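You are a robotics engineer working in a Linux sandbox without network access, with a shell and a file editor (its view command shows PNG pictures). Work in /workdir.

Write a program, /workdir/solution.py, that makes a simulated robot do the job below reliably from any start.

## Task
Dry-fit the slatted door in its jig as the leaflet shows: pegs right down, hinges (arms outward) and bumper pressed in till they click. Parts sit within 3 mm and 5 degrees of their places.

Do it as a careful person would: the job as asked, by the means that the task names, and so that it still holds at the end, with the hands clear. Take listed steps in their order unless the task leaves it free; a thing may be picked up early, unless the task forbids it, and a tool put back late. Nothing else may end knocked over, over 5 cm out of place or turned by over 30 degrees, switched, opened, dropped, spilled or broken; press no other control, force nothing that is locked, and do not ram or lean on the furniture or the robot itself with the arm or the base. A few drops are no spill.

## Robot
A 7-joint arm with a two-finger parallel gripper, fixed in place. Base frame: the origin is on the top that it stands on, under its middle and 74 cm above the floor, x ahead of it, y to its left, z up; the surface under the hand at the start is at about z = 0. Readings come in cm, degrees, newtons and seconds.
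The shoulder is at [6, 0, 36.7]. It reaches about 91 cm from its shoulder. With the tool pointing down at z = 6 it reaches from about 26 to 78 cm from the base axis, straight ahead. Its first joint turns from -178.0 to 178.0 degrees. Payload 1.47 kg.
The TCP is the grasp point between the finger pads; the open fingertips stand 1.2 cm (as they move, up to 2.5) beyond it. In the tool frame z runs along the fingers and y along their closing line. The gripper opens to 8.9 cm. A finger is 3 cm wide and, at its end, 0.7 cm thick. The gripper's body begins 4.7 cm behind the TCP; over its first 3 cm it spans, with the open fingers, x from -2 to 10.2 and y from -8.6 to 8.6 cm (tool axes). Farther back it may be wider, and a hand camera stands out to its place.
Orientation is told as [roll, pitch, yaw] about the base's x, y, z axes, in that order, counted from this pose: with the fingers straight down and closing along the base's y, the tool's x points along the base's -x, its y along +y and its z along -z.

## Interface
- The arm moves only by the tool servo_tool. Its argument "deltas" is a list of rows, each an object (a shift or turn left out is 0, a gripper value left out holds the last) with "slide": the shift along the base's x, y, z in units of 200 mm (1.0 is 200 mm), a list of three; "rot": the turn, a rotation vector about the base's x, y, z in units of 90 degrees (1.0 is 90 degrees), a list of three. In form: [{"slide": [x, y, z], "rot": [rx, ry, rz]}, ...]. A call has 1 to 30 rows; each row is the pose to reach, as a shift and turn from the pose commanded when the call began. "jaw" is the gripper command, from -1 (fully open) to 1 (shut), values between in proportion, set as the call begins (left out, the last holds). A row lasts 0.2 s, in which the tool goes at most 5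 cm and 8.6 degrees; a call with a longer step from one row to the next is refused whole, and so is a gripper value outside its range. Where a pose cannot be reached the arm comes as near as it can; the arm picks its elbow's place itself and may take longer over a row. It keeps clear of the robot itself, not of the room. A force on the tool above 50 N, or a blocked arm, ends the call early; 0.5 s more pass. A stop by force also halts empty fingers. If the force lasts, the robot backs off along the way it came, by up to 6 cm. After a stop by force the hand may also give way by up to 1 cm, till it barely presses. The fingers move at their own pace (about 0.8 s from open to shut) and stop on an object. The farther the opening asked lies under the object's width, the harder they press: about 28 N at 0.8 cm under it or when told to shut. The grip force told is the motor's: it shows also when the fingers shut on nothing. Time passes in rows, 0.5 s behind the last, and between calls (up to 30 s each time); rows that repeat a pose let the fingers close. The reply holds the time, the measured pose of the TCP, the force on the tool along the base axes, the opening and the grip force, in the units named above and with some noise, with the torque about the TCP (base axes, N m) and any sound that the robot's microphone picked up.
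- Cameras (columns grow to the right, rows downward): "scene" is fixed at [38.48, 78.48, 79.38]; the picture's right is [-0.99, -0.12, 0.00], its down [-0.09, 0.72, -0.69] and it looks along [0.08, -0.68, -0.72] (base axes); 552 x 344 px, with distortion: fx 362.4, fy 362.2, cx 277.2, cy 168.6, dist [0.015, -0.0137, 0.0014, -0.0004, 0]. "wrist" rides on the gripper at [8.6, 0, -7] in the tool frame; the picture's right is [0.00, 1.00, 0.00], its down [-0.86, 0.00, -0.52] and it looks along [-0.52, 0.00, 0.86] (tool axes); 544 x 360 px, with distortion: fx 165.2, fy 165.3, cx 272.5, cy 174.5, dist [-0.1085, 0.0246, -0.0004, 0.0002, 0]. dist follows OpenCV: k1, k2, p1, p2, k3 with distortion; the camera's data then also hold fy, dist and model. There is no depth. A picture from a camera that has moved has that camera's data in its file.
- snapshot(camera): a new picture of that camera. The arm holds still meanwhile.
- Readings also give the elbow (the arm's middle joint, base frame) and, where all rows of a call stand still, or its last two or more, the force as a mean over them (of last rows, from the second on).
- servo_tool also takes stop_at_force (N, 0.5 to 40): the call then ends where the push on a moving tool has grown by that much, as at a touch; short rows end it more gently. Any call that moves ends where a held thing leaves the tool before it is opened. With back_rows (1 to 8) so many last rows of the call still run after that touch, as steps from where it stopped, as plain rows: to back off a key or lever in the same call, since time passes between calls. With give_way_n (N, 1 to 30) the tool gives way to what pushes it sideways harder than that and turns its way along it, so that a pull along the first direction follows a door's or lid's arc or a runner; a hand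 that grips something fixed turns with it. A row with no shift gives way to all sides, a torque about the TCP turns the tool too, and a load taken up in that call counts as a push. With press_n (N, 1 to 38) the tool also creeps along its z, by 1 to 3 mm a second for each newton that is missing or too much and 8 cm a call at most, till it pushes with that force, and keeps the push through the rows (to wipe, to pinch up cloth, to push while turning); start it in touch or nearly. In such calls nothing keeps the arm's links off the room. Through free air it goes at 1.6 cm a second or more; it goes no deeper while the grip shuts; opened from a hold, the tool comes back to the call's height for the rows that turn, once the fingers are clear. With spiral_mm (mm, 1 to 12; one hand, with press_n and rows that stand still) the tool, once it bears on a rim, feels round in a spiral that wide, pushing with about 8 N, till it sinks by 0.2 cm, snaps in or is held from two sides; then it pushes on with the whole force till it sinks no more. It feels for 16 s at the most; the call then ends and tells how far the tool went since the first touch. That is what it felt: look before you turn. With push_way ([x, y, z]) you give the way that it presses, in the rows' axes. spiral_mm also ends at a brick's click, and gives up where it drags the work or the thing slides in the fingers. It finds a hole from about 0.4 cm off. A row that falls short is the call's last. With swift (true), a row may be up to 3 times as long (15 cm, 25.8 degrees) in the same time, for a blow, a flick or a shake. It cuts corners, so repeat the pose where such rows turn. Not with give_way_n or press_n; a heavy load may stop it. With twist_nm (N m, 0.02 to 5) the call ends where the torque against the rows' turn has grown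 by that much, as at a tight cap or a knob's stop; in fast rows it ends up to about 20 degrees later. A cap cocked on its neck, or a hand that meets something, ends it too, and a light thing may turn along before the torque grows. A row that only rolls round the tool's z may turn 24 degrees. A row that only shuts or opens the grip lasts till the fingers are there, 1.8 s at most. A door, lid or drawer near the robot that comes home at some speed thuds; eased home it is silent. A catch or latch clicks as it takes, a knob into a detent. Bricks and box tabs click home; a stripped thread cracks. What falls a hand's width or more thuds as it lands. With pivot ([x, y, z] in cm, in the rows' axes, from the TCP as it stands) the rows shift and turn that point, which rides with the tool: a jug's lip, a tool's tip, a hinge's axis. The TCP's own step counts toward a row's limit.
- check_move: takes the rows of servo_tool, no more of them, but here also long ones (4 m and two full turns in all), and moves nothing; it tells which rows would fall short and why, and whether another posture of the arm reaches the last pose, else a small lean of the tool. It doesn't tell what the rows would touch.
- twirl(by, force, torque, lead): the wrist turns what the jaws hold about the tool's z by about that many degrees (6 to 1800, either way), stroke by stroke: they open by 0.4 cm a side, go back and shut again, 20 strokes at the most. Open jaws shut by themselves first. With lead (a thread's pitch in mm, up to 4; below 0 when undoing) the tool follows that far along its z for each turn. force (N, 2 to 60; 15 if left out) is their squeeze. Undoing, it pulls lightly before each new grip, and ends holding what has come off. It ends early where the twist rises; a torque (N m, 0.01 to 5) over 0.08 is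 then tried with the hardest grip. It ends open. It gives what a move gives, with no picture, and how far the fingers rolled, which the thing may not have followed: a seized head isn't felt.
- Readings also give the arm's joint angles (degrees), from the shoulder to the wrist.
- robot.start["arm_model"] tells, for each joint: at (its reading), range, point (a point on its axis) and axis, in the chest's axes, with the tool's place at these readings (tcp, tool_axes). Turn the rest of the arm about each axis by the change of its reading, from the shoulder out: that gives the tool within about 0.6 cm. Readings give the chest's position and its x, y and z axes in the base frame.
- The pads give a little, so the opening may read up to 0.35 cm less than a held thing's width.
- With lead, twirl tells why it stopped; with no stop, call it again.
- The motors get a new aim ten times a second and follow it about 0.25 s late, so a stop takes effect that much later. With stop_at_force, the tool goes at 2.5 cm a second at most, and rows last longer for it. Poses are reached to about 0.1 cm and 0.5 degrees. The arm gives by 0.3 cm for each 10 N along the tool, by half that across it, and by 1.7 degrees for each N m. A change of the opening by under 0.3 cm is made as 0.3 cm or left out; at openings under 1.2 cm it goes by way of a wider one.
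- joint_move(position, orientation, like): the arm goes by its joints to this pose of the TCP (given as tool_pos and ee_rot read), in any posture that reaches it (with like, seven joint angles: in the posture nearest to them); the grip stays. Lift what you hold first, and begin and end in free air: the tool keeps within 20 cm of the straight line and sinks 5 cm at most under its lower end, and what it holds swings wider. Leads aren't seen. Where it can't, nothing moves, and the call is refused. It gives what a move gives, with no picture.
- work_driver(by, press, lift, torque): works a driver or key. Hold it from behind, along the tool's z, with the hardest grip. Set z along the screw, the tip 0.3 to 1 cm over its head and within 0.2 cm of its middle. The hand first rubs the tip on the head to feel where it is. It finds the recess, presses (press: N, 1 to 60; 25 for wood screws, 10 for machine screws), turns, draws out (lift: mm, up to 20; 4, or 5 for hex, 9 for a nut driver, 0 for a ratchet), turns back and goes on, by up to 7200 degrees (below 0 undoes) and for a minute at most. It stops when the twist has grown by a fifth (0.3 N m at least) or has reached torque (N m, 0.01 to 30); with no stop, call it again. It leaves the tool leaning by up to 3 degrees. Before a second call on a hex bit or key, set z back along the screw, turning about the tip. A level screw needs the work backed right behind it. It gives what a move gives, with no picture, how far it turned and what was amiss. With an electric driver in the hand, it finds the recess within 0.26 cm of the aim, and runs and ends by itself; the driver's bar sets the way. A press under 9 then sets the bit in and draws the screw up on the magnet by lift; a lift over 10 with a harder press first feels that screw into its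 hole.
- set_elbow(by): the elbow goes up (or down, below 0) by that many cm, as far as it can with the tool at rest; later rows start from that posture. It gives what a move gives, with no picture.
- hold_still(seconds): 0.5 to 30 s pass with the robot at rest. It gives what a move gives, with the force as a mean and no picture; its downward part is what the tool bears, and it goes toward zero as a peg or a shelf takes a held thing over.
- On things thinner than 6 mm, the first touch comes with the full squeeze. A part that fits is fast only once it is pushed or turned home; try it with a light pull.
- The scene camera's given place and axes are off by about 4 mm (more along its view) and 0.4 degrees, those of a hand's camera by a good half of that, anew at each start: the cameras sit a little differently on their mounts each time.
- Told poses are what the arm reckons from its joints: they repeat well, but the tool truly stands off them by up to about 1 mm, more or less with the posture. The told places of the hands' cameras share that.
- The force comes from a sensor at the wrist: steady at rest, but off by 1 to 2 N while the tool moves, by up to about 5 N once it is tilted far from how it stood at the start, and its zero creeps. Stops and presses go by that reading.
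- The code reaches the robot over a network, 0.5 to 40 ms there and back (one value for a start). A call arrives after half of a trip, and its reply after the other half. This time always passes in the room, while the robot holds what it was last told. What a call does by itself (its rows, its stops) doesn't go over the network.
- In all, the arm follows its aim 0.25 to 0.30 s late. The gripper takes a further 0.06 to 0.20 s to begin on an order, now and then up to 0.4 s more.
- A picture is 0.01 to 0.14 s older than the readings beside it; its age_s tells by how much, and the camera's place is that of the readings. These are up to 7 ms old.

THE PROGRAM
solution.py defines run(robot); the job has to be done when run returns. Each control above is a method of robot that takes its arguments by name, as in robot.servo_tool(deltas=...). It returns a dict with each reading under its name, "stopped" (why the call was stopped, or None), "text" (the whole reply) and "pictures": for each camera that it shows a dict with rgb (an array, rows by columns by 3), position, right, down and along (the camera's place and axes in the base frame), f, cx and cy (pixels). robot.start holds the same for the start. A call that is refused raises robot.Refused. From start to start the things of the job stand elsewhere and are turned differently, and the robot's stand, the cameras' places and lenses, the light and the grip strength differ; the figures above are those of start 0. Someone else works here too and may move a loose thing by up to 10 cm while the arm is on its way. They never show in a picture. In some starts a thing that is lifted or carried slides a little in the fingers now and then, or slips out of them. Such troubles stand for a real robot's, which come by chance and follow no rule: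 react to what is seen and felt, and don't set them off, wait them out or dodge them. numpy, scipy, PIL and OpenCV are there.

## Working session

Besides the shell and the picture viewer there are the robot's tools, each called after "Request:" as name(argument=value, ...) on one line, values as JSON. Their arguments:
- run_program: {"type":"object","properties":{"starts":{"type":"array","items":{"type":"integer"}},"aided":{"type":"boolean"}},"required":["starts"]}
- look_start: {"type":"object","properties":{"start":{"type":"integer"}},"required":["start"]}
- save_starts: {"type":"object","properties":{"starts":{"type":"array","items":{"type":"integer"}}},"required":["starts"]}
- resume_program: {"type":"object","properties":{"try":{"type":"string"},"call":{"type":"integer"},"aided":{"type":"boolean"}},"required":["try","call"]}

Start 0 reads:
time: 0.0
tool_pos: [41.25, 9.98, 32.13]
ee_rot: [-0.1, 0.1, 0.0]
contact_force: [0.0, 0.0, 0.0]
torque: [0.0, 0.0, 0.0]
grip_width: 8.89
finger_force: 0.0
joint angles: [73.9, -32.3, -50.6, 136.2, -26.5, 68.0, -141.4]
elbow: [6.31, -13.49, 63.31]
chest position: [0.0, 0.01, 36.71]
chest axes: [[1.0, 0.0, 0.0], [0.0, 1.0, 0.0], [0.0, 0.0, 1.0]]
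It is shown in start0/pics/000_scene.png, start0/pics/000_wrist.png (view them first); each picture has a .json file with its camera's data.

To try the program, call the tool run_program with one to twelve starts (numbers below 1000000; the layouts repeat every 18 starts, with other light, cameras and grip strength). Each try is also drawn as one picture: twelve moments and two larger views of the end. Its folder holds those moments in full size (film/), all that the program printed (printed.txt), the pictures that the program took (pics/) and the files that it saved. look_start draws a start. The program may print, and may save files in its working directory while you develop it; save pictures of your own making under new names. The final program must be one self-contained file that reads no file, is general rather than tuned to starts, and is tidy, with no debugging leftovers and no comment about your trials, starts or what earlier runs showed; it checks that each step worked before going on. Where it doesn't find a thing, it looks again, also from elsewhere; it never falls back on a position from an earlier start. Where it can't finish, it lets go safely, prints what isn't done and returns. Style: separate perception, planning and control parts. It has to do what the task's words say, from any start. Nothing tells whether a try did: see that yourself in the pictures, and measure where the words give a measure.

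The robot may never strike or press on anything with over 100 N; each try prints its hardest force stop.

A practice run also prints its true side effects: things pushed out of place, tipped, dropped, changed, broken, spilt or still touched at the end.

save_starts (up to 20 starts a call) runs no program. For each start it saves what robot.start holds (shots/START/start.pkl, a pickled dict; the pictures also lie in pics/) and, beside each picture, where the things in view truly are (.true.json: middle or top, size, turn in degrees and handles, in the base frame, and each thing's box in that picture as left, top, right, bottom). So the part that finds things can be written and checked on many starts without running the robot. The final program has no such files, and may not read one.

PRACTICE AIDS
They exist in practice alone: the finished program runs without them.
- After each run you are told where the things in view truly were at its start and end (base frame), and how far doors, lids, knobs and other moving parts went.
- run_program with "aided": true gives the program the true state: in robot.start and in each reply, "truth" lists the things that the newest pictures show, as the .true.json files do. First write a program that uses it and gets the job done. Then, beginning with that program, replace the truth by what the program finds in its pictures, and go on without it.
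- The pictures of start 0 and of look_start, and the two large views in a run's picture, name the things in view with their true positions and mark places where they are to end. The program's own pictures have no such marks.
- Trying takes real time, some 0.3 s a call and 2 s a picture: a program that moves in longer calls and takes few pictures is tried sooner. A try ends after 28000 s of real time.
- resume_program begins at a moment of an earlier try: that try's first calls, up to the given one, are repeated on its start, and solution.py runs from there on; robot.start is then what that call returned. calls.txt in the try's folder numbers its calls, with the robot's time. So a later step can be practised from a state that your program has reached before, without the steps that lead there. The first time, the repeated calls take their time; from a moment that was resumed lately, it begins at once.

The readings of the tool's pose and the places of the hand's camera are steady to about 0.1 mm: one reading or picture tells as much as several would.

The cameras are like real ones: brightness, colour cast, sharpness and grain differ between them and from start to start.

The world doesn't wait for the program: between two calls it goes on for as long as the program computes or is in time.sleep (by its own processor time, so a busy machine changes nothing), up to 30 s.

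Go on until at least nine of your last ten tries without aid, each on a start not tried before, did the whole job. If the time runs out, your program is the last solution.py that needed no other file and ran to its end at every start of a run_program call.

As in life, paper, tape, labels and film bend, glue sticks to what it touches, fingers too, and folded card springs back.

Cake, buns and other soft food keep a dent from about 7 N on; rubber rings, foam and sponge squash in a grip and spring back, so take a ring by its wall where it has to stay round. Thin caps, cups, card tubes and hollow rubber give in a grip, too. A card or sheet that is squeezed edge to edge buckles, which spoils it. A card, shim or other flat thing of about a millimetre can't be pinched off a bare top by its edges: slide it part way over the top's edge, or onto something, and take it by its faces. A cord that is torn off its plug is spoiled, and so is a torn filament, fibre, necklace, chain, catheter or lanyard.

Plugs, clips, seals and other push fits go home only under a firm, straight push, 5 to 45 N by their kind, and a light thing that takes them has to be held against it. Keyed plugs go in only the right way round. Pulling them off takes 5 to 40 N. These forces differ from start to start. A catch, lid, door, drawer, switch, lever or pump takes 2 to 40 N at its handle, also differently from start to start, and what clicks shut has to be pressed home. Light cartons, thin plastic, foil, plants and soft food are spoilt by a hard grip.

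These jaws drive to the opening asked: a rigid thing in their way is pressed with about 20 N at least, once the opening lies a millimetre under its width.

```bash
cd /workdir; ls -laR . | head -50; cat start0/pics/*.json; nproc; free -g; python3 -c "import cv2, scipy, numpy; print(cv2.__version__, scipy.__version__, numpy.__version__)"; pip list 2>/dev/null
```

```text
.:
total 16
drwxr-xr-x  4 agent agent 4096 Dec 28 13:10 .
drwxr-xr-x 22 root  root  4096 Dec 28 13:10 ..
drwxr-xr-x  2 agent agent 4096 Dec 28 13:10 pics
drwxr-xr-x  3 agent agent 4096 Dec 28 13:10 start0

./pics:
total 8
drwxr-xr-x 2 agent agent 4096 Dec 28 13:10 .
drwxr-xr-x 4 agent agent 4096 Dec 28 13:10 ..

./start0:
total 12
drwxr-xr-x 3 agent agent 4096 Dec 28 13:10 .
drwxr-xr-x 4 agent agent 4096 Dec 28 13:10 ..
drwxr-xr-x 2 agent agent 4096 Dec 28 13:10 pics

./start0/pics:
total 612
drwxr-xr-x 2 agent agent   4096 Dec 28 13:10 .
drwxr-xr-x 3 agent agent   4096 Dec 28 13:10 ..
-rw-r--r-- 1 agent agent    274 Jan  1  1970 000_scene.json
-rw-r--r-- 1 agent agent 320436 Jan  1  1970 000_scene.png
-rw-r--r-- 1 agent agent    267 Jan  1  1970 000_wrist.json
-rw-r--r-- 1 agent agent 284100 Jan  1  1970 000_wrist.png
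{"position": [38.48, 78.48, 79.38], "right": [-0.9928, -0.1201, 0.0], "down": [-0.0871, 0.7197, -0.6888], "along": [0.0827, -0.6838, -0.7249], "f": 362.4, "cx": 277.2, "cy": 168.6, "fy": 362.2, "dist": [0.015, -0.0137, 0.0014, -0.0004, 0], "model": "radial", "age_s": 0.078}{"position": [32.69, 10.0, 39.15], "right": [0.001, 1.0, -0.0011], "down": [0.856, -0.0003, 0.517], "along": [0.517, -0.0015, -0.856], "f": 165.2, "cx": 272.5, "cy": 174.5, "fy": 165.3, "dist": [-0.1085, 0.0246, -0.0004, 0.0002, 0], "model": "radial", "age_s": 0.032}2
               total        used        free      shared  buff/cache   available
Mem:               3           0           3           0           0           3
Swap:              0           0           0
4.12.0 1.16.1 2.3.5
```

View /workdir/start0/pics/000_scene.png

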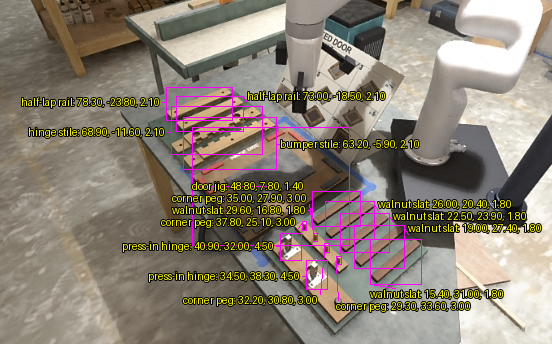

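View /workdir/start0/pics/000_wrist.png

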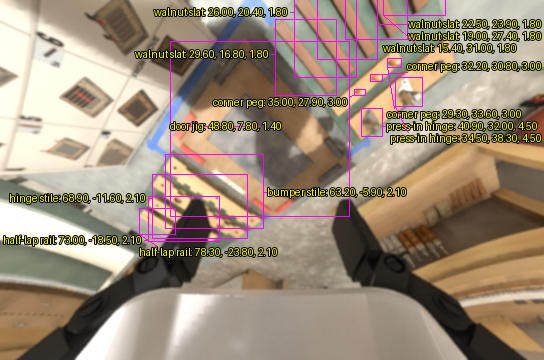

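Request:
save_starts(starts=[0,1,2,3,4,5,6,7,8,9,10,11,12,13,14,15,16,17])

```text
shots/0: start.pkl, pics/000_scene.true.json, pics/000_wrist.true.json
shots/1: start.pkl, pics/000_scene.true.json, pics/000_wrist.true.json
shots/2: start.pkl, pics/000_scene.true.json, pics/000_wrist.true.json
shots/3: start.pkl, pics/000_scene.true.json, pics/000_wrist.true.json
shots/4: start.pkl, pics/000_scene.true.json, pics/000_wrist.true.json
shots/5: start.pkl, pics/000_scene.true.json, pics/000_wrist.true.json
shots/6: start.pkl, pics/000_scene.true.json, pics/000_wrist.true.json
shots/7: start.pkl, pics/000_scene.true.json, pics/000_wrist.true.json
shots/8: start.pkl, pics/000_scene.true.json, pics/000_wrist.true.json
shots/9: start.pkl, pics/000_scene.true.json, pics/000_wrist.true.json
shots/10: start.pkl, pics/000_scene.true.json, pics/000_wrist.true.json
shots/11: start.pkl, pics/000_scene.true.json, pics/000_wrist.true.json
shots/12: start.pkl, pics/000_scene.true.json, pics/000_wrist.true.json
shots/13: start.pkl, pics/000_scene.true.json, pics/000_wrist.true.json
shots/14: start.pkl, pics/000_scene.true.json, pics/000_wrist.true.json
shots/15: start.pkl, pics/000_scene.true.json, pics/000_wrist.true.json
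shots/16: start.pkl, pics/000_scene.true.json, pics/000_wrist.true.json
shots/17: start.pkl, pics/000_scene.true.json, pics/000_wrist.true.json
```

```bash
cd /workdir; ls -R shots/0; cat shots/0/pics/000_scene.true.json; echo; python3 -c "
import pickle
d=pickle.load(open('shots/0/start.pkl','rb'))
for k,v in d.items():
    if k=='pictures':
        for c,p in v.items(): print(c,{a:(b if a!='rgb' else b.shape) for a,b in p.items()})
    else: print(k,':',v)
"
```

```text
shots/0:
pics
start.pkl

shots/0/pics:
000_scene.json
000_scene.png
000_scene.true.json
000_wrist.json
000_wrist.png
000_wrist.true.json
{"time_s": 0.0, "things": [{"name": "door jig", "centre": [48.8, 7.8, 1.4], "size": [28.0, 36.0, 2.7], "yaw": 135.0, "tilt": 0, "foot_top_z": [0.0, 2.7], "box": [192, 127, 349, 245]}, {"name": "hinge stile", "centre": [68.9, -11.6, 2.1], "size": [5.0, 32.0, 1.8], "yaw": 135.0, "tilt": 0, "foot_top_z": [1.2, 3.0], "box": [171, 106, 262, 154]}, {"name": "bumper stile", "centre": [63.2, -5.9, 2.1], "size": [5.0, 32.0, 1.8], "yaw": 135.0, "tilt": 0, "foot_top_z": [1.2, 3.0], "box": [183, 117, 276, 169]}, {"name": "half-lap rail", "centre": [73.0, -18.5, 2.1], "size": [24.0, 4.5, 1.8], "yaw": -135.0, "tilt": 0, "foot_top_z": [1.2, 3.0], "box": [176, 96, 243, 131]}, {"name": "half-lap rail", "centre": [78.3, -23.8, 2.1], "size": [24.0, 4.5, 1.8], "yaw": -135.0, "tilt": 0, "foot_top_z": [1.2, 3.0], "box": [166, 87, 232, 120]}, {"name": "walnut slat", "centre": [29.6, 16.8, 1.8], "size": [15.9, 2.0, 1.2], "yaw": -135.0, "tilt": 0, "foot_top_z": [1.2, 2.4], "box": [312, 191, 360, 226]}, {"name": "walnut slat", "centre": [26.0, 20.4, 1.8], "size": [15.9, 2.0, 1.2], "yaw": -135.0, "tilt": 0, "foot_top_z": [1.2, 2.4], "box": [325, 201, 374, 239]}, {"name": "walnut slat", "centre":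 [22.5, 23.9, 1.8], "size": [15.9, 2.0, 1.2], "yaw": -135.0, "tilt": 0, "foot_top_z": [1.2, 2.4], "box": [340, 213, 389, 252]}, {"name": "walnut slat", "centre": [19.0, 27.4, 1.8], "size": [15.9, 2.0, 1.2], "yaw": -135.0, "tilt": 0, "foot_top_z": [1.2, 2.4], "box": [354, 225, 404, 268]}, {"name": "walnut slat", "centre": [15.4, 31.0, 1.8], "size": [15.9, 2.0, 1.2], "yaw": -135.0, "tilt": 0, "foot_top_z": [1.2, 2.4], "box": [370, 239, 421, 284]}, {"name": "corner peg", "centre": [37.8, 25.1, 3.0], "size": [1.0, 1.0, 3.6], "yaw": 135.0, "tilt": 0, "foot_top_z": [1.2, 4.8], "box": [302, 221, 306, 230]}, {"name": "corner peg", "centre": [35.0, 27.9, 3.0], "size": [1.0, 1.0, 3.6], "yaw": 135.0, "tilt": 0, "foot_top_z": [1.2, 4.8], "box": [313, 233, 317, 241]}, {"name": "corner peg", "centre": [32.2, 30.8, 3.0], "size": [1.0, 1.0, 3.6], "yaw": 135.0, "tilt": 0, "foot_top_z": [1.2, 4.8], "box": [324, 243, 329, 252]}, {"name": "corner peg", "centre": [29.3, 33.6, 3.0], "size": [1.0, 1.0, 3.6], "yaw": 135.0, "tilt": 0, "foot_top_z": [1.2, 4.8], "box": [336, 256, 341, 264]}, {"name": "press-in hinge", "centre": [40.9, 32.0, 4.5], "size": [3.3, 4.6, 6.1], "yaw": 135.0, "tilt": 0, "foot_top_z": [1.5, 7.6], "box": [280, 233, 301, 260]}, {"name": "press-in hinge", "centre": [34.5, 38.3, 4.5], "size": [3.3, 4.6, 6.1], "yaw": 135.0, "tilt": 0, "foot_top_z": [1.5, 7.6], "box": [306, 260, 327, 289]}]}
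stopped : None
text : time: 0.0
tool_pos: [41.25, 9.98, 32.13]
ee_rot: [-0.1, 0.1, 0.0]
contact_force: [0.0, 0.0, 0.0]
torque: [0.0, 0.0, 0.0]
grip_width: 8.89
finger_force: 0.0
joint angles: [73.9, -32.3, -50.6, 136.2, -26.5, 68.0, -141.4]
elbow: [6.31, -13.49, 63.31]
chest position: [0.0, 0.01, 36.71]
chest axes: [[1.0, 0.0, 0.0], [0.0, 1.0, 0.0], [0.0, 0.0, 1.0]]
time : 0.0
tool_pos : [41.25, 9.98, 32.13]
ee_rot : [-0.1, 0.1, 0.0]
contact_force : [0.0, 0.0, 0.0]
torque : [0.0, 0.0, 0.0]
grip_width : 8.89
finger_force : 0.0
joint angles : [73.9, -32.3, -50.6, 136.2, -26.5, 68.0, -141.4]
elbow : [6.31, -13.49, 63.31]
chest position : [0.0, 0.01, 36.71]
chest axes : [[1.0, 0.0, 0.0], [0.0, 1.0, 0.0], [0.0, 0.0, 1.0]]
scene {'position': array([38.48, 78.48, 79.38]), 'right': array([-0.9928, -0.1201,  0.    ]), 'down': array([-0.0871,  0.7197, -0.6888]), 'along': array([ 0.0827, -0.6838, -0.7249]), 'f': 362.4, 'cx': 277.2, 'cy': 168.6, 'fy': 362.2, 'dist': array([ 0.015 , -0.0137,  0.0014, -0.0004,  0.    ]), 'model': 'radial', 'age_s': 0.078, 'rgb': (344, 552, 3)}
wrist {'position': array([32.69, 10.  , 39.15]), 'right': array([ 0.001 ,  1.    , -0.0011]), 'down': array([ 8.56e-01, -3.00e-04,  5.17e-01]), 'along': array([ 0.517 , -0.0015, -0.856 ]), 'f': 165.2, 'cx': 272.5, 'cy': 174.5, 'fy': 165.3, 'dist': array([-0.1085,  0.0246, -0.0004,  0.0002,  0.    ]), 'model': 'radial', 'age_s': 0.032, 'rgb': (360, 544, 3)}
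arm_model : {'at': [73.86, -32.27, -50.64, 136.18, -26.46, 68.04, -141.4], 'range': [[-175.0, 175.0], [-116.0, 118.0], [-175.0, 175.0], [-3.0, 181.0], [-175.0, 175.0], [-95.0, 178.0], [-175.0, 175.0]], 'point': [[6.0, 0.0, 0.0], [6.0, 0.0, 0.0], [1.65, -15.03, 24.78], [6.33, -13.45, 26.55], [35.34, 5.26, 20.12], [35.34, 5.26, 20.12], [41.27, 9.99, 10.41]], 'axis': [[0.0, 0.0, 1.0], [-0.9606, 0.278, 0.0], [-0.1484, -0.5129, 0.8455], [-0.4274, 0.8043, 0.4129], [0.7246, 0.5779, -0.3755], [-0.6235, 0.7818, 0.0], [-0.0013, -0.0011, -1.0]], 'slides': [False, False, False, False, False, False, False], 'tcp': [41.25, 9.98, -4.57], 'tool_axes': [[-1.0, 0.0005, 0.0013], [0.0005, 1.0, -0.0011], [-0.0013, -0.0011, -1.0]]}
```

```bash
cd /workdir; mkdir -p v; python3 -c "
import cv2, numpy as np
im=cv2.imread('shots/0/pics/000_scene.png')
cv2.imwrite('v/a.png', cv2.resize(im[20:344,130:460],None,fx=4,fy=4,interpolation=cv2.INTER_CUBIC))
ims=[cv2.imread(f'shots/{i}/pics/000_scene.png') for i in range(18)]
print([i.shape for i in ims])
ims=[cv2.resize(i,(552,344)) for i in ims]
cv2.imwrite('v/b.png', np.vstack([np.hstack(ims[r*3:r*3+3]) for r in range(3)]))
cv2.imwrite('v/c.png', np.vstack([np.hstack(ims[r*3:r*3+3]) for r in range(3,6)]))
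"
python3 -c "
import json,pickle
for i in range(18):
    t=json.load(open(f'/workdir/shots/{i}/pics/000_scene.true.json'))['things']
    d=pickle.load(open(f'/workdir/shots/{i}/start.pkl','rb'))
    print(i,d['tool_pos'],d['ee_rot'],d['pictures']['scene']['position'],d['pictures']['scene']['f'],d['pictures']['wrist']['f'],d['pictures']['wrist']['rgb'].shape, d['pictures']['wrist']['position'])
    for x in t: print('   ',x['name'],x['centre'],x['size'],x['yaw'],x['foot_top_z'])
" | head -120
```

```text
[(344, 552, 3), (344, 552, 3), (344, 552, 3), (344, 552, 3), (344, 552, 3), (344, 552, 3), (344, 552, 3), (344, 552, 3), (344, 552, 3), (344, 552, 3), (344, 552, 3), (344, 552, 3), (344, 552, 3), (344, 552, 3), (344, 552, 3), (344, 552, 3), (344, 552, 3), (344, 552, 3)]
0 [41.25, 9.98, 32.13] [-0.1, 0.1, 0.0] [38.48 78.48 79.38] 362.4 165.2 (360, 544, 3) [32.69 10.   39.15]
    door jig [48.8, 7.8, 1.4] [28.0, 36.0, 2.7] 135.0 [0.0, 2.7]
    hinge stile [68.9, -11.6, 2.1] [5.0, 32.0, 1.8] 135.0 [1.2, 3.0]
    bumper stile [63.2, -5.9, 2.1] [5.0, 32.0, 1.8] 135.0 [1.2, 3.0]
    half-lap rail [73.0, -18.5, 2.1] [24.0, 4.5, 1.8] -135.0 [1.2, 3.0]
    half-lap rail [78.3, -23.8, 2.1] [24.0, 4.5, 1.8] -135.0 [1.2, 3.0]
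    walnut slat [29.6, 16.8, 1.8] [15.9, 2.0, 1.2] -135.0 [1.2, 2.4]
    walnut slat [26.0, 20.4, 1.8] [15.9, 2.0, 1.2] -135.0 [1.2, 2.4]
    walnut slat [22.5, 23.9, 1.8] [15.9, 2.0, 1.2] -135.0 [1.2, 2.4]
    walnut slat [19.0, 27.4, 1.8] [15.9, 2.0, 1.2] -135.0 [1.2, 2.4]
    walnut slat [15.4, 31.0, 1.8] [15.9, 2.0, 1.2] -135.0 [1.2, 2.4]
    corner peg [37.8, 25.1, 3.0] [1.0, 1.0, 3.6] 135.0 [1.2, 4.8]
    corner peg [35.0, 27.9, 3.0] [1.0, 1.0, 3.6] 135.0 [1.2, 4.8]
    corner peg [32.2, 30.8, 3.0] [1.0, 1.0, 3.6] 135.0 [1.2, 4.8]
    corner peg [29.3, 33.6, 3.0] [1.0, 1.0, 3.6] 135.0 [1.2, 4.8]
    press-in hinge [40.9, 32.0, 4.5] [3.3, 4.6, 6.1] 135.0 [1.5, 7.6]
    press-in hinge [34.5, 38.3, 4.5] [3.3, 4.6, 6.1] 135.0 [1.5, 7.6]
1 [32.55, -15.95, 30.53] [0.0, 0.0, -0.1] [126.05 -22.06  78.07] 329.2 165.2 (360, 544, 3) [ 23.97 -15.94  37.55]
    door jig [52.3, 4.2, 1.4] [28.0, 36.0, 2.7] 135.0 [0.0, 2.7]
    hinge stile [72.4, -16.1, 2.1] [5.0, 32.0, 1.8] 135.0 [1.2, 3.0]
    bumper stile [66.7, -10.4, 2.1] [5.0, 32.0, 1.8] 135.0 [1.2, 3.0]
    half-lap rail [76.4, -23.0, 2.1] [24.0, 4.5, 1.8] -135.0 [1.2, 3.0]
    half-lap rail [83.9, -29.0, 2.1] [24.0, 4.5, 1.8] 39.0 [1.2, 3.0]
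    walnut slat [34.3, 14.0, 1.8] [15.9, 2.0, 1.2] -132.0 [1.2, 2.4]
    walnut slat [30.5, 17.3, 1.8] [15.9, 2.0, 1.2] -132.0 [1.2, 2.4]
    walnut slat [26.8, 20.6, 1.8] [15.9, 2.0, 1.2] -132.0 [1.2, 2.4]
    walnut slat [23.0, 23.9, 1.8] [15.9, 2.0, 1.2] -132.0 [1.2, 2.4]
    walnut slat [19.3, 27.2, 1.8] [15.9, 2.0, 1.2] -132.0 [1.2, 2.4]
    corner peg [42.0, 22.7, 3.0] [1.0, 1.0, 3.6] 138.0 [1.2, 4.8]
    corner peg [39.0, 25.4, 3.0] [1.0, 1.0, 3.6] 138.0 [1.2, 4.8]
    corner peg [36.0, 28.0, 3.0] [1.0, 1.0, 3.6] 138.0 [1.2, 4.8]
    corner peg [33.0, 30.7, 3.0] [1.0, 1.0, 3.6] 138.0 [1.2, 4.8]
    press-in hinge [44.6, 29.7, 4.5] [3.3, 4.6, 6.1] 138.0 [1.5, 7.6]
    press-in hinge [37.9, 35.7, 4.5] [3.3, 4.6, 6.1] 138.0 [1.5, 7.6]
2 [44.76, -11.85, 28.92] [0.0, 0.0, 0.0] [60.16 74.14 92.16] 348.1 165.2 (360, 544, 3) [ 36.22 -11.88  35.91]
    door jig [52.3, 11.3, 1.4] [28.0, 36.0, 2.7] 135.0 [0.0, 2.7]
    hinge stile [72.4, -8.1, 2.1] [5.0, 32.0, 1.8] 135.0 [1.2, 3.0]
    bumper stile [66.8, -2.4, 2.1] [5.0, 32.0, 1.8] 135.0 [1.2, 3.0]
    half-lap rail [76.5, -15.0, 2.1] [24.0, 4.5, 1.8] -135.0 [1.2, 3.0]
    half-lap rail [85.4, -21.5, 2.0] [24.0, 4.5, 1.8] 66.0 [-0.5, 4.5]
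    walnut slat [33.1, 20.4, 1.8] [15.9, 2.0, 1.2] -135.0 [1.2, 2.4]
    walnut slat [29.6, 23.9, 1.8] [15.9, 2.0, 1.2] -135.0 [1.2, 2.4]
    walnut slat [26.0, 27.4, 1.8] [15.9, 2.0, 1.2] -135.0 [1.2, 2.4]
    walnut slat [22.5, 31.0, 1.8] [15.9, 2.0, 1.2] -135.0 [1.2, 2.4]
    walnut slat [19.0, 34.5, 1.8] [15.9, 2.0, 1.2] -135.0 [1.2, 2.4]
    corner peg [41.4, 28.6, 3.0] [1.0, 1.0, 3.6] 135.0 [1.2, 4.8]
    corner peg [38.5, 31.5, 3.0] [1.0, 1.0, 3.6] 135.0 [1.2, 4.8]
    corner peg [35.7, 34.3, 3.0] [1.0, 1.0, 3.6] 135.0 [1.2, 4.8]
    corner peg [32.9, 37.1, 3.0] [1.0, 1.0, 3.6] 135.0 [1.2, 4.8]
    press-in hinge [53.1, 37.3, 1.9] [3.3, 4.6, 6.1] 19.0 [-0.9, 4.8]
    press-in hinge [38.1, 41.9, 4.5] [3.3, 4.6, 6.1] 135.0 [1.5, 7.6]
3 [25.14, 39.35, 29.93] [0.0, 0.0, 0.0] [ 43.81 114.23 101.75] 467.7 165.2 (360, 544, 3) [16.59 39.36 36.93]
    door jig [48.8, 14.8, 1.4] [28.0, 36.0, 2.7] 135.0 [0.0, 2.7]
    hinge stile [68.5, -6.2, 2.1] [5.0, 32.0, 1.8] 134.0 [1.2, 3.0]
    bumper stile [62.9, -0.4, 2.1] [5.0, 32.0, 1.8] 134.0 [1.2, 3.0]
    half-lap rail [72.4, -13.2, 2.1] [24.0, 4.5, 1.8] -136.0 [1.2, 3.0]
    half-lap rail [79.8, -22.2, 1.8] [24.0, 4.5, 1.8] -123.0 [-0.3, 3.9]
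    walnut slat [29.6, 23.9, 1.8] [15.9, 2.0, 1.2] -135.0 [1.2, 2.4]
    walnut slat [26.0, 27.4, 1.8] [15.9, 2.0, 1.2] -135.0 [1.2, 2.4]
    walnut slat [22.5, 31.0, 1.8] [15.9, 2.0, 1.2] -135.0 [1.2, 2.4]
    walnut slat [19.0, 34.5, 1.8] [15.9, 2.0, 1.2] -135.0 [1.2, 2.4]
    walnut slat [15.4, 38.0, 1.8] [15.9, 2.0, 1.2] -135.0 [1.2, 2.4]
    corner peg [37.8, 32.2, 3.0] [1.0, 1.0, 3.6] 135.0 [1.2, 4.8]
    corner peg [35.0, 35.0, 3.0] [1.0, 1.0, 3.6] 135.0 [1.2, 4.8]
    corner peg [32.2, 37.8, 3.0] [1.0, 1.0, 3.6] 135.0 [1.2, 4.8]
    corner peg [29.4, 40.7, 3.0] [1.0, 1.0, 3.6] 135.0 [1.2, 4.8]
    press-in hinge [48.2, 41.7, 2.1] [3.3, 4.6, 6.1] 47.0 [-0.1, 4.4]
    press-in hinge [34.5, 45.4, 4.5] [3.3, 4.6, 6.1] 135.0 [1.5, 7.6]
4 [42.63, 1.59, 33.14] [0.0, -0.1, -0.1] [120.69  -8.29  83.89] 328.1 165.2 (360, 544, 3) [34.06  1.58 40.12]
    door jig [52.3, 11.3, 1.4] [28.0, 36.0, 2.7] 135.0 [0.0, 2.7]
    hinge stile [72.4, -8.1, 2.1] [5.0, 32.0, 1.8] 135.0 [1.2, 3.0]
    bumper stile [66.8, -2.4, 2.1] [5.0, 32.0, 1.8] 135.0 [1.2, 3.0]
    half-lap rail [76.5, -15.0, 2.1] [24.0, 4.5, 1.8] -135.0 [1.2, 3.0]
    half-lap rail [81.8, -20.3, 2.1] [24.0, 4.5, 1.8] -135.0 [1.2, 3.0]
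    walnut slat [34.8, 20.2, 1.8] [15.9, 2.0, 1.2] -147.0 [1.2, 2.4]
    walnut slat [29.6, 23.9, 1.8] [15.9, 2.0, 1.2] -135.0 [1.2, 2.4]
    walnut slat [26.0, 27.4, 1.8] [15.9, 2.0, 1.2] -135.0 [1.2, 2.4]
    walnut slat [22.5, 31.0, 1.8] [15.9, 2.0, 1.2] -135.0 [1.2, 2.4]
    walnut slat [19.0, 34.5, 1.8] [15.9, 2.0, 1.2] -135.0 [1.2, 2.4]
    corner peg [41.4, 28.6, 3.0] [1.0, 1.0, 3.6] 135.0 [1.2, 4.8]
    corner peg [38.5, 31.5, 3.0] [1.0, 1.0, 3.6] 135.0 [1.2, 4.8]
    corner peg [35.7, 34.3, 3.0] [1.0, 1.0, 3.6] 135.0 [1.2, 4.8]
    corner peg [32.9, 37.1, 3.0] [1.0, 1.0, 3.6] 135.0 [1.2, 4.8]
    press-in hinge [51.6, 37.9, 2.1] [3.3, 4.6, 6.1] 18.0 [-0.8, 5.0]
    press-in hinge [38.1, 41.9, 4.5] [3.3, 4.6, 6.1] 135.0 [1.5, 7.6]
5 [44.75, 9.77, 34.45] [0.0, 0.0, 0.0] [  55.82 -101.65   75.71] 340.9 165.2 (360, 544, 3) [36.18  9.76 41.43]
    door jig [30.0, -24.0, 1.4] [28.0, 36.0, 2.7] 90.0 [0.0, 2.7]
    hinge stile [27.9, -52.4, 2.1] [5.0, 32.0, 1.8] 89.0 [1.2, 3.0]
    bumper stile [28.0, -44.4, 2.1] [5.0, 32.0, 1.8] 89.0 [1.2, 3.0]
    half-lap rail [25.7, -60.2, 2.1] [24.0, 4.5, 1.8] 179.0 [1.2, 3.0]
    half-lap rail [26.7, -68.1, 2.1] [24.0, 4.5, 1.8] -10.0 [1.2, 3.0]
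    walnut slat [22.8, -4.0, 1.8] [15.9, 2.0, 1.2] 180.0 [1.2, 2.4]
    walnut slat [22.8, 1.0, 1.8] [15.9, 2.0, 1.2] 180.0 [1.2, 2.4]
    walnut slat [22.8, 6.0, 1.8] [15.9, 2.0, 1.2] 180.0 [1.2, 2.4]
    walnut slat [22.8, 11.0, 1.8] [15.9, 2.0, 1.2] 180.0 [1.2, 2.4]
    walnut slat [22.8, 16.0, 1.8] [15.9, 2.0, 1.2] 180.0 [1.2, 2.4]
    corner peg [34.5, -4.0, 3.0] [1.0, 1.0, 3.6] 90.0 [1.2, 4.8]
    press-in hinge [48.4, -4.9, 2.2] [3.3, 4.6, 6.1] 0.0 [-0.4, 4.8]
    press-in hinge [41.5, 7.7, 4.5] [3.3, 4.6, 6.1] 90.0 [1.5, 7.6]
    push-in bumper [46.0, 15.8, 2.0] [1.6, 1.6, 2.0] 96.0 [1.0, 2.9]
    slat parts board [30.0, 6.0, 1.3] [26.0, 32.0, 2.5] 90.0 [0.0, 2.5]
6 [44.34, 23.88, 33.65] [0.0, 0.0, 0.0] [40.16 77.48 80.38] 355.2 165.2 (360, 544, 3) [35.82 23.87 40.62]
    door jig [55.9, 7.8, 1.4] [28.0, 36.0, 2.7] 135.0 [0.0, 2.7]
    hinge stile [75.9, -11.6, 2.1] [5.0, 32.0, 1.8] 135.0 [1.2, 3.0]
    bumper stile [70.3, -6.0, 2.1] [5.0, 32.0, 1.8] 135.0 [1.2, 3.0]
    half-lap rail [80.0, -18.5, 2.1] [24.0, 4.5, 1.8] -135.0 [1.2, 3.0]
    half-lap rail [85.3, -23.8, 2.1] [24.0, 4.5, 1.8] -135.0 [1.2, 3.0]
    walnut slat [36.6, 16.8, 1.8] [15.9, 2.0, 1.2] -135.0 [1.2, 2.4]
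    walnut slat [33.1, 20.4, 1.8] [15.9, 2.0, 1.2] -135.0 [1.2, 2.4]
    walnut slat [29.6, 23.9, 1.8] [15.9, 2.0, 1.2] -135.0 [1.2, 2.4]
    walnut slat [26.0, 27.4, 1.8] [15.9, 2.0, 1.2] -135.0 [1.2, 2.4]
    walnut slat [22.5, 31.0, 1.8] [15.9, 2.0, 1.2] -135.0 [1.2, 2.4]
    corner peg [44.9, 25.1, 3.0] [1.0, 1.0, 3.6] 135.0 [1.2, 4.8]
    corner peg [42.1, 27.9, 3.0] [1.0, 1.0, 3.6] 135.0 [1.2, 4.8]
    corner peg [39.3, 30.8, 3.0] [1.0, 1.0, 3.6] 135.0 [1.2, 4.8]
    corner peg [36.4, 33.6, 3.0] [1.0, 1.0, 3.6] 135.0 [1.2, 4.8]
    press-in hinge [47.9, 32.0, 4.5] [3.3, 4.6, 6.1] 135.0 [1.5, 7.6]
    press-in hinge [41.6, 38.3, 4.5] [3.3, 4.6, 6.1] 135.0 [1.5, 7.6]
7 [26.82, 25.04, 32.33] [0.0, 0.1, -0.1] [48.28 71.74 89.67] 357.5 165.2 (360, 544, 3) [18.27 25.04 39.36]
    door jig [48.8, 7.8, 1.4] [28.0, 36.0, 2.7] 135.0 [0.0, 2.7]Exception ignored on flushing sys.stdout:
BrokenPipeError: [Errno 32] Broken pipe
```

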